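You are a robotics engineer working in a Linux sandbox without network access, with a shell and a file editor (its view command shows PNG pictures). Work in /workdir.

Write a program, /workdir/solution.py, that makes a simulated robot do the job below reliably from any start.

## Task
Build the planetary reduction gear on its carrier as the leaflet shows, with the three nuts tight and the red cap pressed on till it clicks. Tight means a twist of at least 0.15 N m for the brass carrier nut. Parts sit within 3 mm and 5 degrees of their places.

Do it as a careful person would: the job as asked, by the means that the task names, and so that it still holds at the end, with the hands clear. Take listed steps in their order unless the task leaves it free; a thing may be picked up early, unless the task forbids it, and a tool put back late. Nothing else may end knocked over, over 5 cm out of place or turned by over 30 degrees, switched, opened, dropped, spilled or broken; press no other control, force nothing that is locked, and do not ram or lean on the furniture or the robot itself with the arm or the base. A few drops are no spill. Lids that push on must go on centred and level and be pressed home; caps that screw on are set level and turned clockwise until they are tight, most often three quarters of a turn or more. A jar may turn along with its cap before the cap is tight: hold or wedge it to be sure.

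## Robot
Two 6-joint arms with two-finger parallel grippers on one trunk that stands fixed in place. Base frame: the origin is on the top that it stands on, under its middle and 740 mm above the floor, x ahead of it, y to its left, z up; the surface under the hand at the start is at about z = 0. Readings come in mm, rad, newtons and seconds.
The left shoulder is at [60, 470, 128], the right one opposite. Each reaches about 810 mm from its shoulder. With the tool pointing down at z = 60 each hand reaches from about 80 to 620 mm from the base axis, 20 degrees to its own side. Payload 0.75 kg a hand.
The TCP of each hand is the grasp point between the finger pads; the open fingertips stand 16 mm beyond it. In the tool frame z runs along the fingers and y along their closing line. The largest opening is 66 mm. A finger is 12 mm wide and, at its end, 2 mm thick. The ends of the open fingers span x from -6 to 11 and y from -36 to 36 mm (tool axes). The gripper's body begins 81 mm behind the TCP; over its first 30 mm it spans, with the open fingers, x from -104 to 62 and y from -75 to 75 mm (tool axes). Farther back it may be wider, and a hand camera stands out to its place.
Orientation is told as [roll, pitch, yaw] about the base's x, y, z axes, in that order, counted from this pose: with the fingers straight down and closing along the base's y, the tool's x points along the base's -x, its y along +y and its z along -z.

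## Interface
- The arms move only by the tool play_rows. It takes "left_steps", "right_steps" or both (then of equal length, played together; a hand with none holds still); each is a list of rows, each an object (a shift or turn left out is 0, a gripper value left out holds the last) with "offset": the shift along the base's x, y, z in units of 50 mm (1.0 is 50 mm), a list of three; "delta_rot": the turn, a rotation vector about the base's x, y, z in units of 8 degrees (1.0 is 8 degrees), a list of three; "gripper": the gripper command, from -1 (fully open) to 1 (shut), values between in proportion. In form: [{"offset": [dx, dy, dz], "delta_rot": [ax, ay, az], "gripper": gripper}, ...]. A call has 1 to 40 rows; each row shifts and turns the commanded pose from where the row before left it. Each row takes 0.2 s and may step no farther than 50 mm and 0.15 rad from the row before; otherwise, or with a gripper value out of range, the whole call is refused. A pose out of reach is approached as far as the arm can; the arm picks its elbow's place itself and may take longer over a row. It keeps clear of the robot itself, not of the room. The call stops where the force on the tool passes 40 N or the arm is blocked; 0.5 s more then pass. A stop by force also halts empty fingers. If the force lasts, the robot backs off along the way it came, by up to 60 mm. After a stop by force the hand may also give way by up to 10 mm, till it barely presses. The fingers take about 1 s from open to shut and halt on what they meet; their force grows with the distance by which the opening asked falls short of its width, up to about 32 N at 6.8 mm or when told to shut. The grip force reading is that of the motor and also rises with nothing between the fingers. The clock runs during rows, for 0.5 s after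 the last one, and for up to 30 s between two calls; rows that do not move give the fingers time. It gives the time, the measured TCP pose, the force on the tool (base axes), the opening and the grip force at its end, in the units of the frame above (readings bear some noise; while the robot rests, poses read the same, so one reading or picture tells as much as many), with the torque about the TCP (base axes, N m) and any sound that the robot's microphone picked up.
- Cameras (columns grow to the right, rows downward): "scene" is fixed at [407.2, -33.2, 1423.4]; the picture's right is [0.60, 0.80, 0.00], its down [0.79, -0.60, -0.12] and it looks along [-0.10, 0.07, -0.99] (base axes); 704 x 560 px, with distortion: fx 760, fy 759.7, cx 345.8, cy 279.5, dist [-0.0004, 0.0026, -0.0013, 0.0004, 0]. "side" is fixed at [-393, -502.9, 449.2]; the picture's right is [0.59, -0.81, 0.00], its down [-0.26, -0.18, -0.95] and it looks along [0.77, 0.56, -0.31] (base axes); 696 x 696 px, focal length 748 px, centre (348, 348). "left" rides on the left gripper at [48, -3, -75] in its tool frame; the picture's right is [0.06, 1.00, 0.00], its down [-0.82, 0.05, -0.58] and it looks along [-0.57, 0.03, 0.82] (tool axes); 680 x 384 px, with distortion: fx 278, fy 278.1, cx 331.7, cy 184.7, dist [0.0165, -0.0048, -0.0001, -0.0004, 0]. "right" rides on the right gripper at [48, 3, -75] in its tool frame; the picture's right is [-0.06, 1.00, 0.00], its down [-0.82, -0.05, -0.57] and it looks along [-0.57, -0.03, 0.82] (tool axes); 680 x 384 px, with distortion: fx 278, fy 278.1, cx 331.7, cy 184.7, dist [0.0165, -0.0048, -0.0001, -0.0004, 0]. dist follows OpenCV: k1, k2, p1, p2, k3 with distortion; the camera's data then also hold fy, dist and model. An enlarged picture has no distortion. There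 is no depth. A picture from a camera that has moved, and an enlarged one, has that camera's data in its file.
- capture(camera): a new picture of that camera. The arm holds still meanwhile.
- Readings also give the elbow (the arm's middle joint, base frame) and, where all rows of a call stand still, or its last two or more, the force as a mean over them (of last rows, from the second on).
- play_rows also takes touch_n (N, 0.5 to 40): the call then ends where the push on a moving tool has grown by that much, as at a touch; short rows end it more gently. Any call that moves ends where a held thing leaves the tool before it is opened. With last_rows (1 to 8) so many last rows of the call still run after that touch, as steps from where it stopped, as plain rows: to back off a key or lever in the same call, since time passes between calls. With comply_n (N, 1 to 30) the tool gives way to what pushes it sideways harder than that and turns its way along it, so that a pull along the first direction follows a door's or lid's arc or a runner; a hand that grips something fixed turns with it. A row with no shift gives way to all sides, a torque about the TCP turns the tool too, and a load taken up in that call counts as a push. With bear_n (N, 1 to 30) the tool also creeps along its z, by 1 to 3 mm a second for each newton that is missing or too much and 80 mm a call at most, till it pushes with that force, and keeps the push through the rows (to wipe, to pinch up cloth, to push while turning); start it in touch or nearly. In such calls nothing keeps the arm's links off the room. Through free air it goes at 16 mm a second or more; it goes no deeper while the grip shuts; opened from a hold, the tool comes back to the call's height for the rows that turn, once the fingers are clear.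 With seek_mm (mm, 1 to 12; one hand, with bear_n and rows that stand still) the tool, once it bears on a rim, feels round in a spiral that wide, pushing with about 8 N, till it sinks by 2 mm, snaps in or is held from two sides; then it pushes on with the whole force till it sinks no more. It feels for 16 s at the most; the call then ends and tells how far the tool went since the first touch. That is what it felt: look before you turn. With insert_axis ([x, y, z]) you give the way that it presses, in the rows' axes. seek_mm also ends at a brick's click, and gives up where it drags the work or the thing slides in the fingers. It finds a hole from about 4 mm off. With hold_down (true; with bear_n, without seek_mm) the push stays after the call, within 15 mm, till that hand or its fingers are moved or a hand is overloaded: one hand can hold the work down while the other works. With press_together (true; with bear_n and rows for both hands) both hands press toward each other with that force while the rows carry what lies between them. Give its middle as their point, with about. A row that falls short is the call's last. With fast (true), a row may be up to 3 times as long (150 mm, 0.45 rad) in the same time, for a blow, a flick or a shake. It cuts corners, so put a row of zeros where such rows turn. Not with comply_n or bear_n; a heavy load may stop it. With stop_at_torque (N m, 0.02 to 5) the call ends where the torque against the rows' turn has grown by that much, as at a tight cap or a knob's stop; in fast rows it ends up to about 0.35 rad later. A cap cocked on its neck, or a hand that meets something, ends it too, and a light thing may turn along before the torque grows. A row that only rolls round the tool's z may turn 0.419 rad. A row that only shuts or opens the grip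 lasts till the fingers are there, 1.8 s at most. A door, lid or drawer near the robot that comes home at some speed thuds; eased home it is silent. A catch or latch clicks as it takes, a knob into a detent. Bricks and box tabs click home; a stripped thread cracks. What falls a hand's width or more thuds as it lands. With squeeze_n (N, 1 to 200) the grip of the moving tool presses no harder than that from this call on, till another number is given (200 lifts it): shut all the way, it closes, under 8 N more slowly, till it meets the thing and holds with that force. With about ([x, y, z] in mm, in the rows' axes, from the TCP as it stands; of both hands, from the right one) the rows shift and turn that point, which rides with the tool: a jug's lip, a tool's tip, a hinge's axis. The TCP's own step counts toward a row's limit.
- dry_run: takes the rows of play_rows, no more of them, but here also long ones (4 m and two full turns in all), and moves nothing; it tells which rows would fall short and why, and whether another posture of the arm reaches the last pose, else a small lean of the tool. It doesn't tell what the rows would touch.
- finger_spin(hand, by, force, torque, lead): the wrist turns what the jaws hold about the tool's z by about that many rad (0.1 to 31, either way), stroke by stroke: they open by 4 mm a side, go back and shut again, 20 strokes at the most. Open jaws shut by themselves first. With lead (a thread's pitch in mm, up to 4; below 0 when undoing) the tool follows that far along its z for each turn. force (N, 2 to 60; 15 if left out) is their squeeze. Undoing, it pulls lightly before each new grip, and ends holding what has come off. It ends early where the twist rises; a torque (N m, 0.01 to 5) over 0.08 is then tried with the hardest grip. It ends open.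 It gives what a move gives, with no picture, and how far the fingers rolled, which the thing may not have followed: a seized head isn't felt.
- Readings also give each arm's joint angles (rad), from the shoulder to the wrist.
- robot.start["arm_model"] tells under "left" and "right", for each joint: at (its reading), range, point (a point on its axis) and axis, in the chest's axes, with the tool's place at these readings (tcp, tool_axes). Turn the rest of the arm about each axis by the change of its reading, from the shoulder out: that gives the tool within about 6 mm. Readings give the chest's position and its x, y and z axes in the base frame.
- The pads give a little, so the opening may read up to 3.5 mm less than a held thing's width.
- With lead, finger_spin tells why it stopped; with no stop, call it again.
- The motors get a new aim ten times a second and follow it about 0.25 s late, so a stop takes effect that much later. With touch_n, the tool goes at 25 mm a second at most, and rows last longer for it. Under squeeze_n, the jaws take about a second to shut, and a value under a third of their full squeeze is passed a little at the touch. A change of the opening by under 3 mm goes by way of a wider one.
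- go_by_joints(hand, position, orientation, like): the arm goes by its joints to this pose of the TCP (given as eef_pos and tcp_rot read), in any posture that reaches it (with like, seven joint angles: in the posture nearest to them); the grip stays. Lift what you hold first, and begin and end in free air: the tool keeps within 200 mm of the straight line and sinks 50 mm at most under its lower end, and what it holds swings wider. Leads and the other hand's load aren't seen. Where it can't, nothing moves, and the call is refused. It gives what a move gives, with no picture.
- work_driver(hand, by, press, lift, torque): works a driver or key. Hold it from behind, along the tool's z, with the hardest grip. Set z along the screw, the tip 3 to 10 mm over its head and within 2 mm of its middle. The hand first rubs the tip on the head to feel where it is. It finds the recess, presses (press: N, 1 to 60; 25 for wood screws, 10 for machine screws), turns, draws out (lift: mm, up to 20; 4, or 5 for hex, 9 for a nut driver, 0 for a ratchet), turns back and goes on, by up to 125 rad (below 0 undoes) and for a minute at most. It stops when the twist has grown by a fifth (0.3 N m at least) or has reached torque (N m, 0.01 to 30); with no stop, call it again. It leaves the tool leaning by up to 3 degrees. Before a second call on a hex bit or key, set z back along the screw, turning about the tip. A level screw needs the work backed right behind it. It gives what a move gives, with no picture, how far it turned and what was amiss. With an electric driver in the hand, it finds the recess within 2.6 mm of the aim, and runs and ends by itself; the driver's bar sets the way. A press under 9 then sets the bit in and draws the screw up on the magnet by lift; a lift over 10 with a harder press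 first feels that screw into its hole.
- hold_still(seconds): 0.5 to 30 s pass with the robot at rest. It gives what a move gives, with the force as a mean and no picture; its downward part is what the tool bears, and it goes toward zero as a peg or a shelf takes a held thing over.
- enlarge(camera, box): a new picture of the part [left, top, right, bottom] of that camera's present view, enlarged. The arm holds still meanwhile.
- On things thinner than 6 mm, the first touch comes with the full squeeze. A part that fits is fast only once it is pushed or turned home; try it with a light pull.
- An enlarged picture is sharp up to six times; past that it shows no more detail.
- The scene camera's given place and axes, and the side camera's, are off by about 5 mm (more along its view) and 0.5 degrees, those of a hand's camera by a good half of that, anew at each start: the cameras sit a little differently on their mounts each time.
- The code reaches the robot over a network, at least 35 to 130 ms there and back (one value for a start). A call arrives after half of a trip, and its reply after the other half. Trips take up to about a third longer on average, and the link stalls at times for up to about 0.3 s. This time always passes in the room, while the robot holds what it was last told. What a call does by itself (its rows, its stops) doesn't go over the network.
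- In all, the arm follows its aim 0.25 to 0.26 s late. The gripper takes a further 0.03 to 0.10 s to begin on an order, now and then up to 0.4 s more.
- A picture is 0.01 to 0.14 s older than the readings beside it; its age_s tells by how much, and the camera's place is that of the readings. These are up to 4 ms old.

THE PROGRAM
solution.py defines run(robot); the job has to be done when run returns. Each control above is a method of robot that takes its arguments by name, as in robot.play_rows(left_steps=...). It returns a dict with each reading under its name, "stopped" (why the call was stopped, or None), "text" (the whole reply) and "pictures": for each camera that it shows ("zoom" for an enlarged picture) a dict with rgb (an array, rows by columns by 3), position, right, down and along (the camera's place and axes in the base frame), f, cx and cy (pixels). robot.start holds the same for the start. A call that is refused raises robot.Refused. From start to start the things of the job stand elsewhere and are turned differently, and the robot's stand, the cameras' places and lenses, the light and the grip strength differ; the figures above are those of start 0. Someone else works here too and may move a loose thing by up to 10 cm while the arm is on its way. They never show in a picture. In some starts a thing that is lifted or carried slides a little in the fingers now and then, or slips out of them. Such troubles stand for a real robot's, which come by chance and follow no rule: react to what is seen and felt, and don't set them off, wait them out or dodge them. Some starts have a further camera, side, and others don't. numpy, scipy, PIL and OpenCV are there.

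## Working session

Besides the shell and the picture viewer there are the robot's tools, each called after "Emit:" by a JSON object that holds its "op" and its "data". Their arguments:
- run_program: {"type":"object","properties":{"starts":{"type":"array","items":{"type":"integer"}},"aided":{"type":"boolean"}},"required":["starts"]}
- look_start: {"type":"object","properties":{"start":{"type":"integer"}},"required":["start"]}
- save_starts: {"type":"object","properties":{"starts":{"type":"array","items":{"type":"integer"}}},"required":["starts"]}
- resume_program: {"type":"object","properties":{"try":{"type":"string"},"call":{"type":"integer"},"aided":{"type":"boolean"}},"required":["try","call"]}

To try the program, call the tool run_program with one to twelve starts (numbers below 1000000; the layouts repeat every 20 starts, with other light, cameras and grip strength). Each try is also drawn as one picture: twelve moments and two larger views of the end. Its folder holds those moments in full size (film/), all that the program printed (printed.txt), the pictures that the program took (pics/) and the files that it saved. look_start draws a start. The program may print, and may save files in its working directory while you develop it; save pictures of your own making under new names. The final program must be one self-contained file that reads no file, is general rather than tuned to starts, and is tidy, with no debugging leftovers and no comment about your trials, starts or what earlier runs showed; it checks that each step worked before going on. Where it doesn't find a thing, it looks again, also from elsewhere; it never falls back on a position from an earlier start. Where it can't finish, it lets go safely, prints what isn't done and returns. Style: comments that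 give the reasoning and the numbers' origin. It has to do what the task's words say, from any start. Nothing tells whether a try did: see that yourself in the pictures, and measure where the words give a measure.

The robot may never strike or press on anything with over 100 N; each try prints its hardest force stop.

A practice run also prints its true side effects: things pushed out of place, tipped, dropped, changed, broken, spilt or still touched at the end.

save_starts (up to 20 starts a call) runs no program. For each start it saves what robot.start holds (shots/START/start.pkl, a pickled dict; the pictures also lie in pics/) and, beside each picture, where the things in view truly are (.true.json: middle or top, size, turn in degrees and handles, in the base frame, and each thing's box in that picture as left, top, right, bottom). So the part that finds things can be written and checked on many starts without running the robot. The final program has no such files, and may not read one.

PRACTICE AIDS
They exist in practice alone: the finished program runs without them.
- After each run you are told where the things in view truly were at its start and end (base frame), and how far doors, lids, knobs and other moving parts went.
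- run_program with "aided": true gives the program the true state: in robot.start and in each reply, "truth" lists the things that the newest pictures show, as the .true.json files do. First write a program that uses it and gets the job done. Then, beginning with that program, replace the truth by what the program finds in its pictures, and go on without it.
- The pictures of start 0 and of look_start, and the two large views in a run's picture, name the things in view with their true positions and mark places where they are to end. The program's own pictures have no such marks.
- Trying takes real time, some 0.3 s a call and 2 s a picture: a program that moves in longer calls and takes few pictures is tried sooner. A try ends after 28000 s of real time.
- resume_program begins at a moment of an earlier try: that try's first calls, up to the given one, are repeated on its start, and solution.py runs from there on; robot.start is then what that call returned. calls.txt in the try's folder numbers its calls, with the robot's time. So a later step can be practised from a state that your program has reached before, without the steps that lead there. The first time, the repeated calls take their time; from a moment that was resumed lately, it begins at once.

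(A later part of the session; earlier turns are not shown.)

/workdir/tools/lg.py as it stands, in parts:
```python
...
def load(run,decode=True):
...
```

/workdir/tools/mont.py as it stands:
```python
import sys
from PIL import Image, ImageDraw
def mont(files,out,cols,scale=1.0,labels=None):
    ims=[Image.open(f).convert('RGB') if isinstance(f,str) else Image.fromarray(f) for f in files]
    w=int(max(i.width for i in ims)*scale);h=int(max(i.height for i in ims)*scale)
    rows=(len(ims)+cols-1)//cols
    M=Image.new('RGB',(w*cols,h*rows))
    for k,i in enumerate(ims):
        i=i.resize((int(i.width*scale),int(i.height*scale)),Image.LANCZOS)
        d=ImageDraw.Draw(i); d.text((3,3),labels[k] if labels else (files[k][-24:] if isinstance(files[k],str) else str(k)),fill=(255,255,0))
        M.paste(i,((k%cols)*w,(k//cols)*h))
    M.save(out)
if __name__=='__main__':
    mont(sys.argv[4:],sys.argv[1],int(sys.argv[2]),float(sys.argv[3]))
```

```bash
cd /workdir && cat runs/008_start24/out.txt | cut -c1-150 | head -100; cat tools/lg.py tools/show.py tools/vz.py
```

```text
move err [ 0.8  0.7 -2. ]
finger 0.85157778808601
finger 0.8864454571959831
move err [-0.9  0.1 -1.1]
finger 0.9869909603783267
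finger 0.9454169331638681
move err [ 0.15 -0.68  2.93]
left 0.71 [-17.65 -20.25  -1.53  -0.75   2.19   4.27]
move err [-0.74  1.36 -2.18]
left 0.77 [-4.11 -1.46  0.84 -0.01 -0.66 -0.1 ]
move err [2.13 0.14 0.5 ]
left 0.81 [ 0.68  0.71 -0.15  0.25 -0.19 -0.07]
move err [ 1.93 -0.23  4.88]
left 0.74 [ 0.62 -0.4   0.18 -0.07 -0.02  0.03]
move err [ 0.8   0.63 -1.15]
left 0.79 [-0.44 -0.53  0.33 -0.05  0.07  0.07]
move err [ 1.16 -0.66 -1.2 ]
left 0.73 [ 0.52  0.14 -0.71  0.04 -0.22  0.1 ]
move err [-0.72 -1.26 -1.93]
left 0.71 [ 1.04 -0.31  0.71 -0.04 -0.05  0.13]
move err [-0.66  0.11 -1.65]
left 0.79 [ 0.02 -0.01 -0.29 -0.08  0.04 -0.11]
move err [0.81 0.12 2.39]
move err [-2.16 -0.01 -1.06]
right 0.75 [-2.02 20.84  7.63  2.24 -1.42  1.91]
move err [ 1.51 -0.27 -1.42]
right 0.78 [ 0.13 -0.64 -0.09  0.09 -0.36  0.04]
move err [-0.07 -0.63  2.03]
right 0.68 [ 0.01  0.15  0.27  0.13  0.04 -0.14]
move err [ 1.93  0.42 -4.62]
right 0.68 [ 1.06 -1.3  -0.24 -0.17  0.06 -0.16]
move err [-0.71 -1.45  1.5 ]
right 0.71 [-0.57  0.54 -0.35  0.16  0.03  0.02]
move err [-0.1  -1.37 -2.77]
right 0.79 [ 0.22 -0.01 -0.06  0.04  0.08  0.01]
move err [-0.19  0.43 -1.54]
right 0.64 [ 0.05 -0.95 -0.52 -0.06  0.04  0.12]
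move err [2.18 2.39 2.53]
[ 0.07 -0.09 -0.02 -0.2  -0.07 -0.06]
[ 0.01 -0.06  0.03 -0.26  0.13 -0.26]
[ 0.1   0.06 -0.04  0.19  0.01  0.09]
[0.05 0.05 0.   0.17 0.23 0.19]
[-0.57 -0.03 -0.13  0.13  0.16 -0.  ]
[-0.08  0.31  0.11  0.09 -0.11 -0.01]
[ 0.1   0.17 -0.07  0.04 -0.12 -0.05]
[ 0.26 -0.18  0.15  0.02 -0.09 -0.02]
[-0.21 -0.12  0.15  0.04 -0.07  0.05]
[ 0.48  0.06 -0.37  0.05 -0.26  0.1 ]
[ 0.59 -0.12  0.51  0.03 -0.05  0.12]
[ 0.02 -0.02 -0.23 -0.06  0.04 -0.1 ]
[-0.3   0.17 -0.05 -0.11  0.25  0.02]
[ 0.02  0.11  0.03 -0.02 -0.06  0.06]
[ 0.21 -0.27  0.18  0.04 -0.09 -0.1 ]
[ 0.11 -0.32  0.28 -0.1   0.04 -0.08]
[-0.33  0.45 -0.22  0.12 -0.01 -0.01]
[ 0.2   0.1  -0.    0.04  0.06 -0.01]
[ 0.03 -0.71 -0.21 -0.03  0.02  0.1 ]
move err [ 1.82 -0.56  1.04]
move err [1.48 0.42 1.33]
move err [-0.41 -0.1   0.75]
move err [ 0.21 -0.02  1.68]
move err [-1.03 -0.49  0.85]
move err [ 0.82 -0.69  1.22]
move err [-0.34 -0.47  0.22]
move err [-0.77 -0.45  0.79]
move err [0.91 0.84 0.27]
move err [ 1.33  1.44 -0.78]
move err [-0.85  0.33  0.59]
move err [-1.06 -0.7  -1.3 ]
move err [-0.88  0.76 -0.82]
move err [0.14 0.05 1.26]
move err [-0.   -0.76  0.49]
move err [ 0.69 -1.81 -0.31]
move err [ -5.2   33.27 -24.05]
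move err [  5.44  19.98 -15.22]
move err [ 4.64 21.29 -5.11]
move err [-2.98 15.8  -6.89]
move err [-0.66 -3.21 -1.04]
move err [-0.32  0.2  -3.76]
move err [-0.79 -0.38 -2.92]
move err [-0.2   0.18 -0.38]
move err [ 1.31 -0.67 -0.95]
move err [ 0.37 -0.28 -1.51]
move err [-0.14 -1.05 -0.86]
move err [0.87 0.51 0.34]
move err [ 1.09  0.23 -0.93]
move err [-0.06  0.81  2.41]
move err [ 0.56  0.72 -0.49]
move err [-0.59  0.17 -0.03]
move err [-0.57 -0.04 -0.61]
move err [-0.7  -0.2  -1.21]
move err [-0.04 -0.57 -0.05]
move err [ 1.32  0.75 -0.45]
move err [ 0.97 -0.71  2.73]
move err [-0.18 -1.51 -1.83]
move err [ 1.04 -0.78 -1.21]
move err [ 0.04 -0.21 -0.21]
move err [-0.12 -1.3  -0.46]
move err [10.    7.06  3.09]
move err [-0.64  2.65 -2.52]
import pickle,cv2,numpy as np
def load(run,decode=True):
    out=[]
    with open(f'/workdir/runs/{run}/log.pkl','rb') as f:
        while True:
            try: d=pickle.load(f)
            except (EOFError,pickle.UnpicklingError): break
            out.append(d)
    last={}
    for d in out:
        if 'left_eef_pos' in d['r']: last=d['r']
        d['state']=last
    return out
def pic(d,name=None):
    ps=d['r']['pictures']
    p=dict(ps[name] if name else next(iter(ps.values())))
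    p['rgb']=np.ascontiguousarray(cv2.imdecode(p['rgb'],1)[...,::-1]); return p
def pics(L): return [d for d in L[1:] if d['r'].get('pictures') and d['call'] in('capture','enlarge')]
import sys; sys.path.insert(0,'/workdir/tools')
from lg import *; from mont import mont
run,cols,scale=sys.argv[1],int(sys.argv[2]),float(sys.argv[3])
P=pics(load(run)); idx=[]
for a in sys.argv[4:]:
    if ':' in a: i,j=a.split(':'); idx+=list(range(len(P)))[int(i or 0):int(j or len(P))]
    else: idx.append(int(a))
mont([pic(P[i])['rgb'] for i in idx],'/workdir/view/a.png',cols,scale,[f"{i} n{P[i]['n']} {P[i]['tag']}" for i in idx]); print(len(P))
import sys; sys.path.insert(0,'/workdir/tools')
import numpy as np, cv2
from lg import *; from mont import mont
np.set_printoptions(precision=2,suppress=True,linewidth=200)
def draw(view,items,scale=2,img=None):
    img=cv2.resize(view.rgb,None,fx=scale,fy=scale,interpolation=cv2.INTER_CUBIC) if img is None else img
    cols=[(0,255,0),(255,0,255),(0,255,255),(255,80,80),(255,255,0),(80,120,255)]
    for k,(shape,T) in enumerate(items):
        _,_,uv,n,_=view.outline(shape,T)
        for p in uv: cv2.circle(img,tuple(np.round(((p+0.5)*scale-0.5)*16).astype(int)),14,cols[k%6],-1,cv2.LINE_AA,4)
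    return img
def match(v,S,T,w=0.8):
    _,_,uv,n,l=v.outline(S,T)
    if len(uv)<5: return 0,1e-6
    o,c=v.crossings(uv,n,3*w)
    return (c*np.exp(-.5*(o/w)**2)).max(1)@l, l.sum()
def scan(build,D,key,vs,Ts,span,n=13,w=0.9):
    xs=D[key]+np.linspace(-span,span,n); sc=[]
    for x in xs:
        S=build({**D,key:x}); m=np.array([match(v,S,T,w) for v,T in zip(vs,Ts)]).sum(0); sc.append(m[0]/m[1])
    sc=np.array(sc); k=sc.argmax()
    if 0<k<n-1: return xs[k]+(xs[1]-xs[0])*0.5*(sc[k-1]-sc[k+1])/(sc[k-1]-2*sc[k]+sc[k+1])
    return xs[k]
def bundle(build,D,keys,vs,Ts,spread,iters=6,width=1.2):
    """joint Gauss-Newton over dims and poses, by numeric normal displacement"""
    from scipy.spatial import cKDTree
    D=dict(D); Ts=list(Ts); E=list(Ts)
    for it in range(iters):
        S=build(D); Sk=[build({**D,k:D[k]+0.01}) for k in keys]
        A=np.eye(len(keys))*1.0; b=np.zeros(len(keys)); keep=[]
        for v,T,E0 in zip(vs,Ts,E):
            pts,P,uv,n,l=v.outline(S,T)
            o,c=v.crossings(uv,n,3*width); pull=c*np.exp(-.5*(o/width)**2); tot=pull.sum(1); tg=(pull*o).sum(1)/(tot+1e-9); w=l/12*tot/(tot+.25)/.5
            push=v.f*np.c_[n,-(n*P[:,:2]).sum(1)/P[:,2]]/P[:,2:]@T[:3,:3]; J=np.c_[push,np.cross(pts,push)]
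            eye=inv(T)[:3,3]; K=[]
            def allpts(s):
                so=s.solids; s.solids=[]; p=s.edges(eye)[0]; s.solids=so; return p
            p0=allpts(S); idx=cKDTree(p0).query(pts)[1]
            for s in Sk:
                p1=allpts(s)
                K.append((((p1-p0)[idx]*push).sum(1)/0.01) if len(p1)==len(p0) else np.zeros(len(pts)))
            K=np.array(K).T; B=np.diag(1/np.array(spread,float)**2)
            H=J.T@(w[:,None]*J)+B; G=J.T@(w[:,None]*K); g=J.T@(w*tg)-B@step_between(E0,T); Hi=np.linalg.inv(H)
            A+=K.T@(w[:,None]*K)-G.T@Hi@G; b+=K.T@(w*tg)-G.T@Hi@g; keep.append((Hi,G,g))
        d=np.linalg.solve(A,b)*1.3
        for k,x in zip(keys,d): D[k]+=x
        Ts=[nudged(T,Hi@(g-G@d)) for T,(Hi,G,g) in zip(Ts,keep)]
    return D,Ts
def show(D): return ' '.join(f'{k}={v:.2f}' for k,v in D.items())
def shifted(view,T,d):
    T=T.copy(); T[:2,3]+=d*T[2,3]/view.f; return T
def gn(scene,x,sig,iters=(6,4,3,2,1.5,1,1,1),x0=None):
    """generic: scene(x)->[(view,shape,T)], shapes keep their point order"""
    from scipy.spatial import cKDTree
    x=np.array(x,float); sig=np.array(sig,float); x0=x.copy() if x0 is None else x0
    def allp(v,s,T):
        so=s.solids; s.solids=[]; p=s.edges(inv(T)[:3,3])[0]; s.solids=so; return p,v.project(apply(T,p))
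    for w in iters:
        sc=scene(x); base=[]; ms=[]
        for v,s,T in sc:
            pts,P,uv,n,l=v.outline(s,T)
            if len(pts)<3: base.append(None); continue
            o,c=v.crossings(uv,n,3*w); pull=c*np.exp(-.5*(o/w)**2); tot=pull.sum(1); ms.append(pull.max(1)@l/l.sum())
            p0,u0=allp(v,s,T); base.append((cKDTree(p0).query(pts)[1],u0,n,(pull*o).sum(1)/(tot+1e-9),l/12*tot/(tot+.25)/max(.7,w/2)**2))
        cols=[]
        for k in range(len(x)):
            y=x.copy(); h=sig[k]*1e-3; y[k]+=h; col=[]
            for (v,s,T),b in zip(scene(y),base):
                if b is None: continue
                u1=allp(v,s,T)[1]; col.append(((u1-b[1])[b[0]]*b[2]).sum(1)/h if len(u1)==len(b[1]) else np.zeros(len(b[0])))
            cols.append(np.concatenate(col))
        Jm=np.array(cols).T; tg=np.concatenate([b[3] for b in base if b]); wt=np.concatenate([b[4] for b in base if b])
        for rep in range(1):
            H=Jm.T@(wt[:,None]*Jm)+np.diag(1/sig**2); x=x+np.linalg.solve(H,Jm.T@(wt*tg)-(x-x0)/sig**2)*(1.2 if w>1 else 1)
    return x,np.array(ms),np.sqrt(np.diag(np.linalg.inv(H)))
def tcp(st,h): return pose(st[h+'_eef_pos'],Rotation.from_euler('xyz',st[h+'_tcp_rot']).as_matrix()@np.diag([-1.,1,-1]))
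```

```bash
cd /workdir && cat > /tmp/a.py <<'E'
import sys; sys.path.insert(0,'/workdir/tools')
from lg import *
np.set_printoptions(precision=2,suppress=True,linewidth=200)
for run in ('008_start24','008_start4'):
  L=load(run)
  for d in L:
    r=d['r']
    if d['call']=='play_rows':
        side='left' if 'left_steps' in d['kw'] else 'right'
        t=r['text'].split('\n')[0][:250]
        if 70<d['n']<84 or r['stopped'] or len(t)>60: print(d['n'],side,len(d['kw'][side+'_steps']),round(r['clock'],1),r['stopped'],np.array(r[side+'_eef_pos']),np.array(r[side+'_joint angles']),t)
E
python /tmp/a.py | cut -c1-420 | head -60
```

```text
42 right 10 71.7 stopped in row 10 (right hand): the arm was blocked (upper arm on something outside); the commanded pose is now the measured one [ 148.9 -219.8  272.2] [ 1.22 -0.77  0.    2.22  0.01  0.95 -0.06] clock: 71.7
71 left 15 134.9 None [347.8 212.2 144.2] [ 0.87  0.11  0.    1.74 -0.28  1.29  1.64] clock: 134.9
73 left 27 141.0 None [419.1 297.1 147.1] [ 0.28  0.14  0.    1.7   0.35  1.29 -1.51] clock: 141.0
75 left 15 144.7 None [150.5 334.1 102.3] [ 0.95 -0.76  0.    2.63  0.04  1.07  0.04] clock: 144.7
77 left 27 149.3 None [ 94.4 499.7 185.2] [-1.42 -1.12  0.    2.46  0.15  1.87 -1.66] clock: 149.3
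79 left 17 153.5 None [395.6 480.6 194.5] [-0.09 -0.15  0.    1.86  0.1   1.32 -0.23] clock: 153.5
81 left 13 156.8 None [221.2 180.2 212.5] [ 1.   -0.18  0.    1.84  0.1   1.35 -0.18] clock: 156.8
83 left 10 159.5 None [294.3 396.2 251.5] [ 0.25 -0.32  0.    1.83  0.07  1.71 -0.17] clock: 159.5
126 right 17 257.3 stopped in row 17 (right hand): the arm was blocked (upper arm on something outside); the commanded pose is now the measured one [ 148.4 -339.9  213.9] [ 1.   -0.85  0.    2.3  -0.02  1.46  0.03] clock: 257.3
71 left 15 131.6 None [351.6 212.5 140.8] [ 0.86  0.12  0.    1.74 -0.28  1.28  1.64] clock: 131.6
73 left 27 137.7 None [416.5 295.  143.9] [ 0.29  0.14  0.    1.72  0.34  1.29 -1.51] clock: 137.7
75 left 15 141.3 None [150. 332. 101.] [ 0.95 -0.74  0.    2.63  0.04  1.06  0.04] clock: 141.3
77 left 26 145.8 None [101.4 494.7 184.3] [-1.31 -1.14  0.    2.46  0.18  1.86 -1.53] clock: 145.8
79 left 16 149.7 None [402.1 473.8 192.4] [-0.07 -0.13  0.    1.85  0.1   1.29 -0.21] clock: 149.7
81 left 13 152.9 None [221.4 178.8 210.8] [ 1.01 -0.18  0.    1.84  0.1   1.34 -0.17] clock: 152.9
83 left 10 155.6 None [296.5 396.  248.7] [ 0.25 -0.32  0.    1.84  0.07  1.7  -0.17] clock: 155.6
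126 right 17 252.3 stopped in row 17 (right hand): the arm was blocked (upper arm on something outside); the commanded pose is now the measured one [ 143.9 -345.2  207.7] [ 0.98 -0.87  0.    2.33  0.    1.47 -0.07] clock: 252.3
```

```bash
cd /workdir && python tools/show.py 008_start24 3 0.75 19:37
```

```text
61
```

View /workdir/view/a.png

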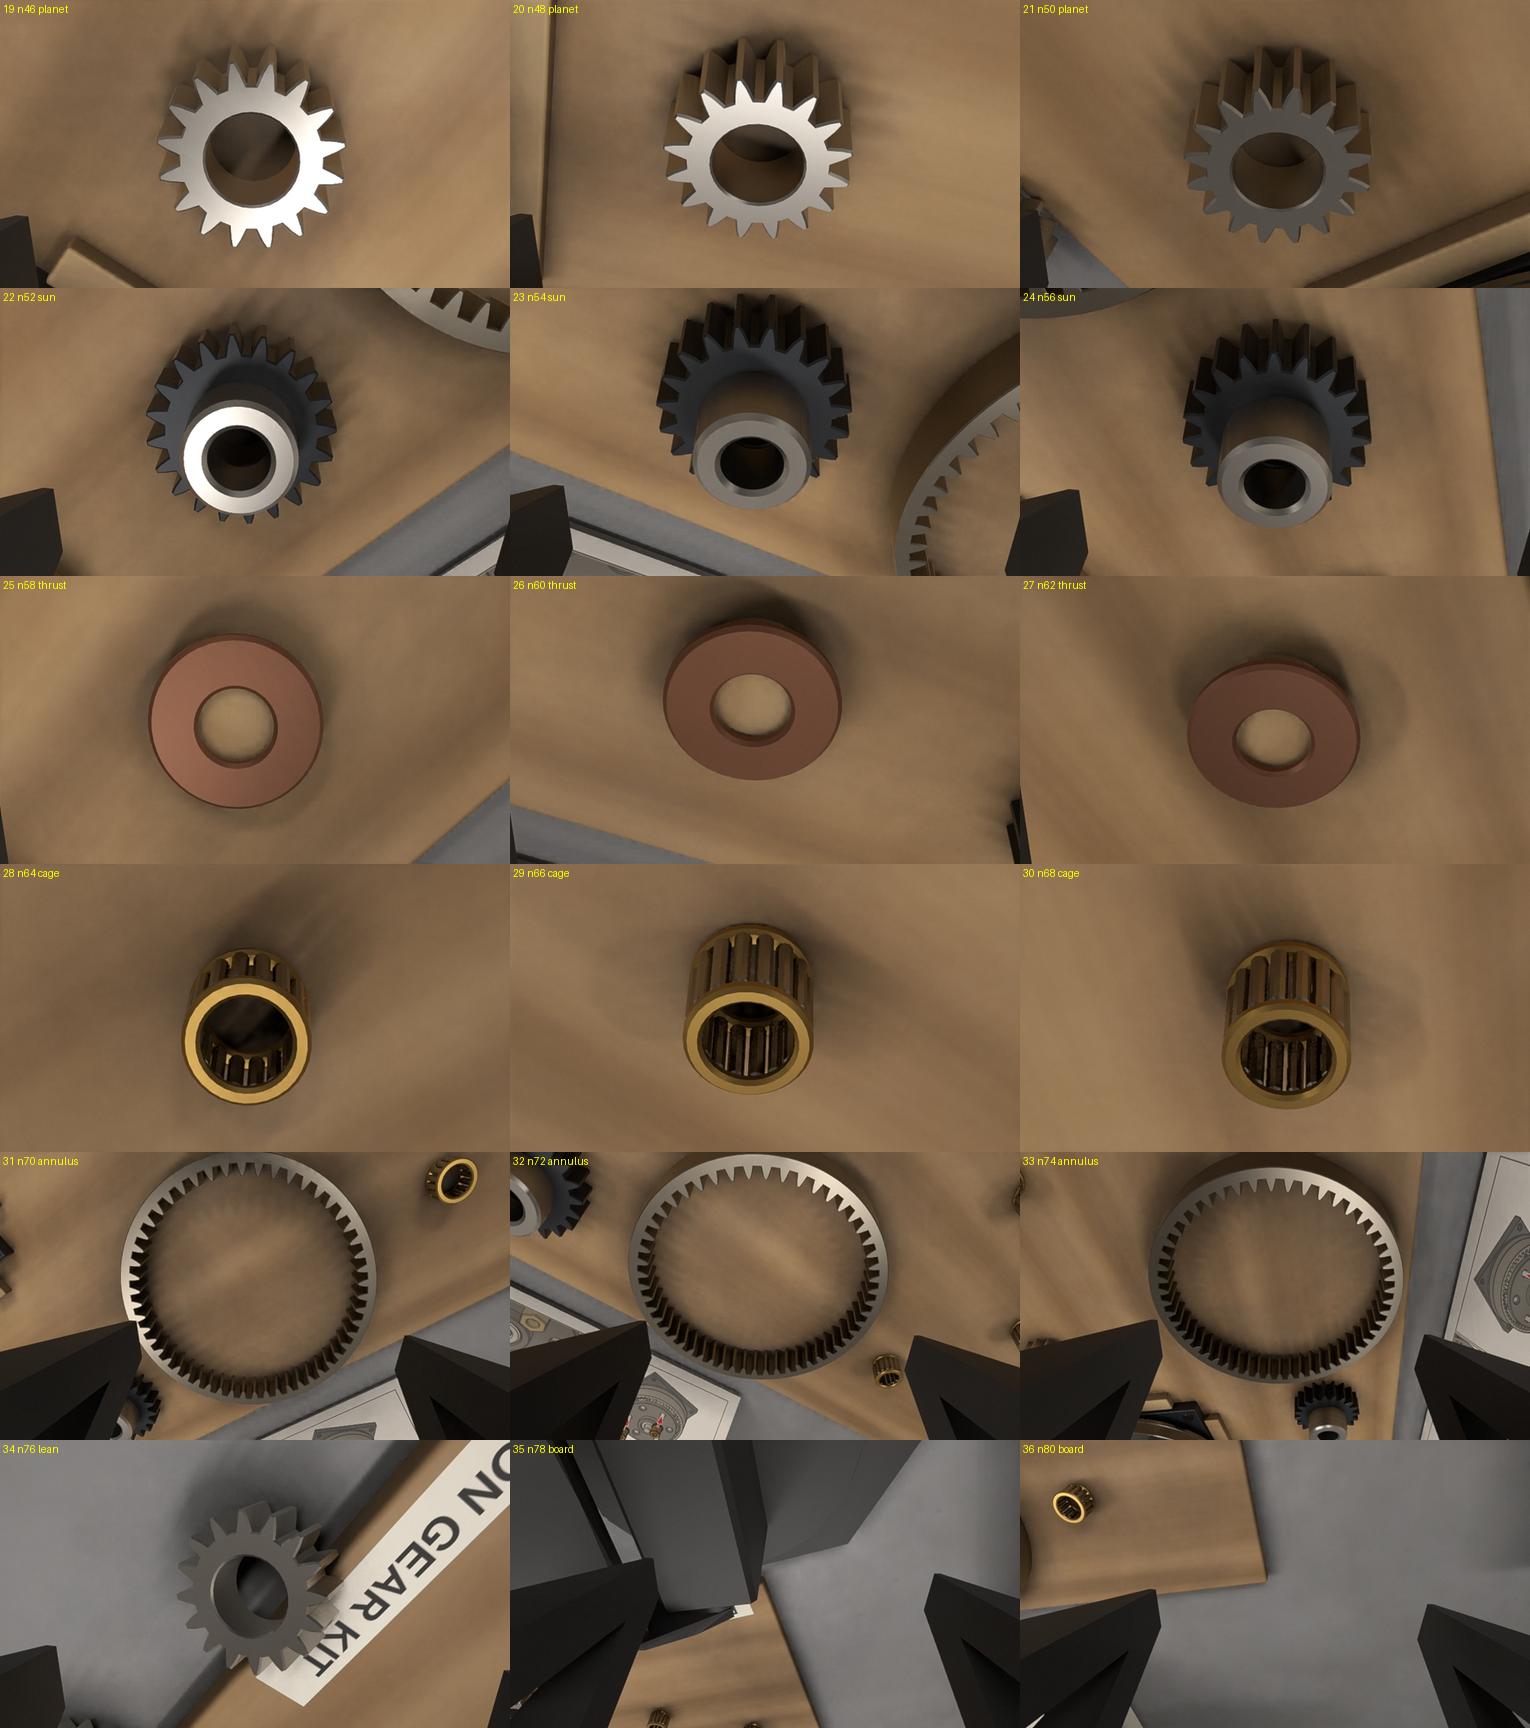

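View /workdir/runs/008_start24/film.png

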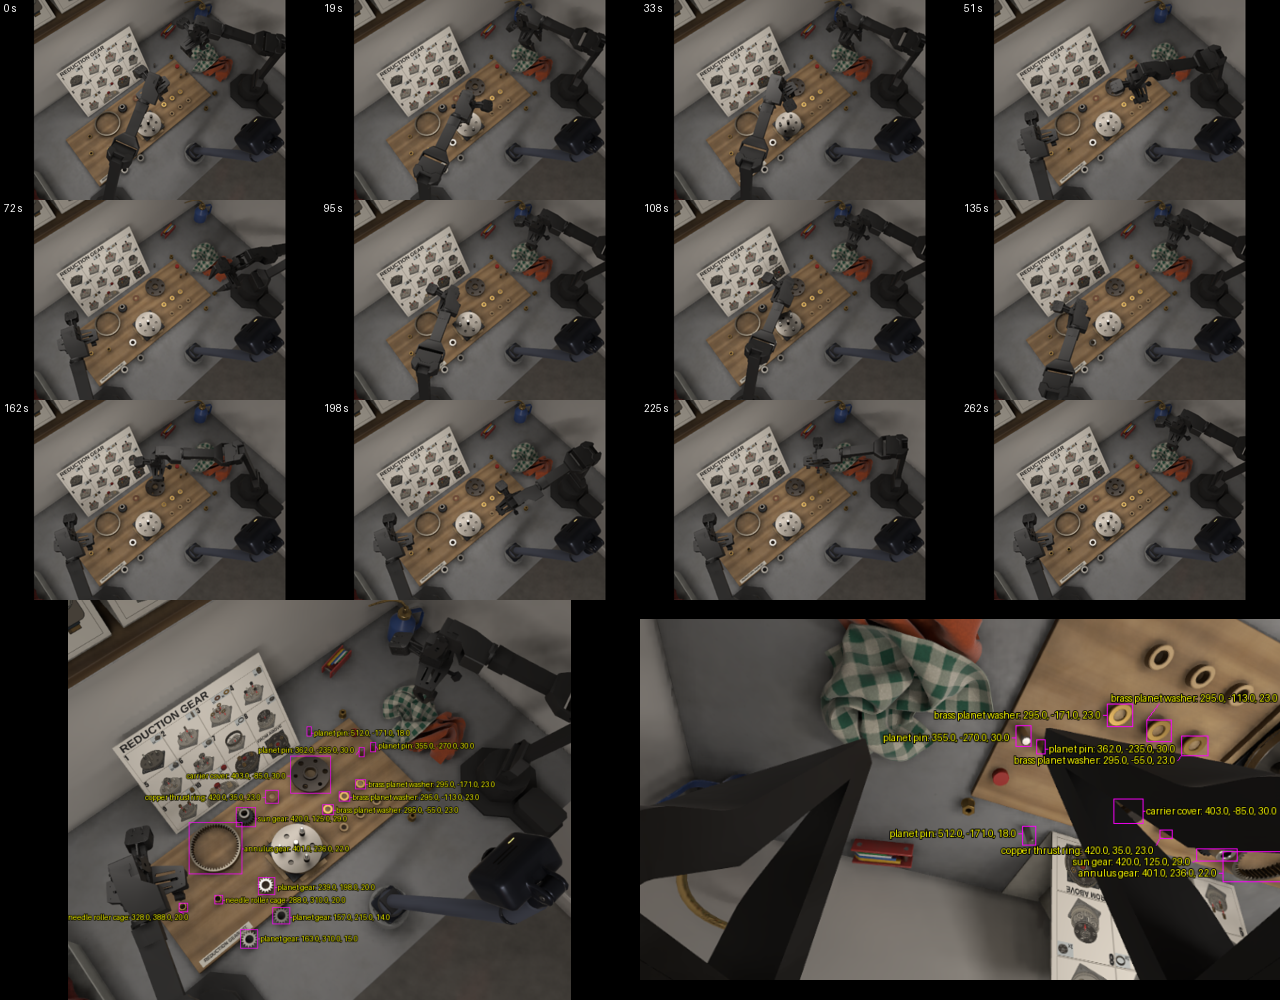

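```bash
cd /workdir && python tools/show.py 008_start24 3 0.75 37:61 && python - <<'E'
import sys; sys.path.insert(0,'/workdir/tools')
from mont import mont
import pickle
ims=[pickle.load(open(f'/workdir/shots/{k}/start.pkl','rb'))['pictures']['scene']['rgb'] for k in range(20)]
mont(ims,'/workdir/view/b.png',5,0.55,[str(k) for k in range(20)])
E
```

```text
61
```

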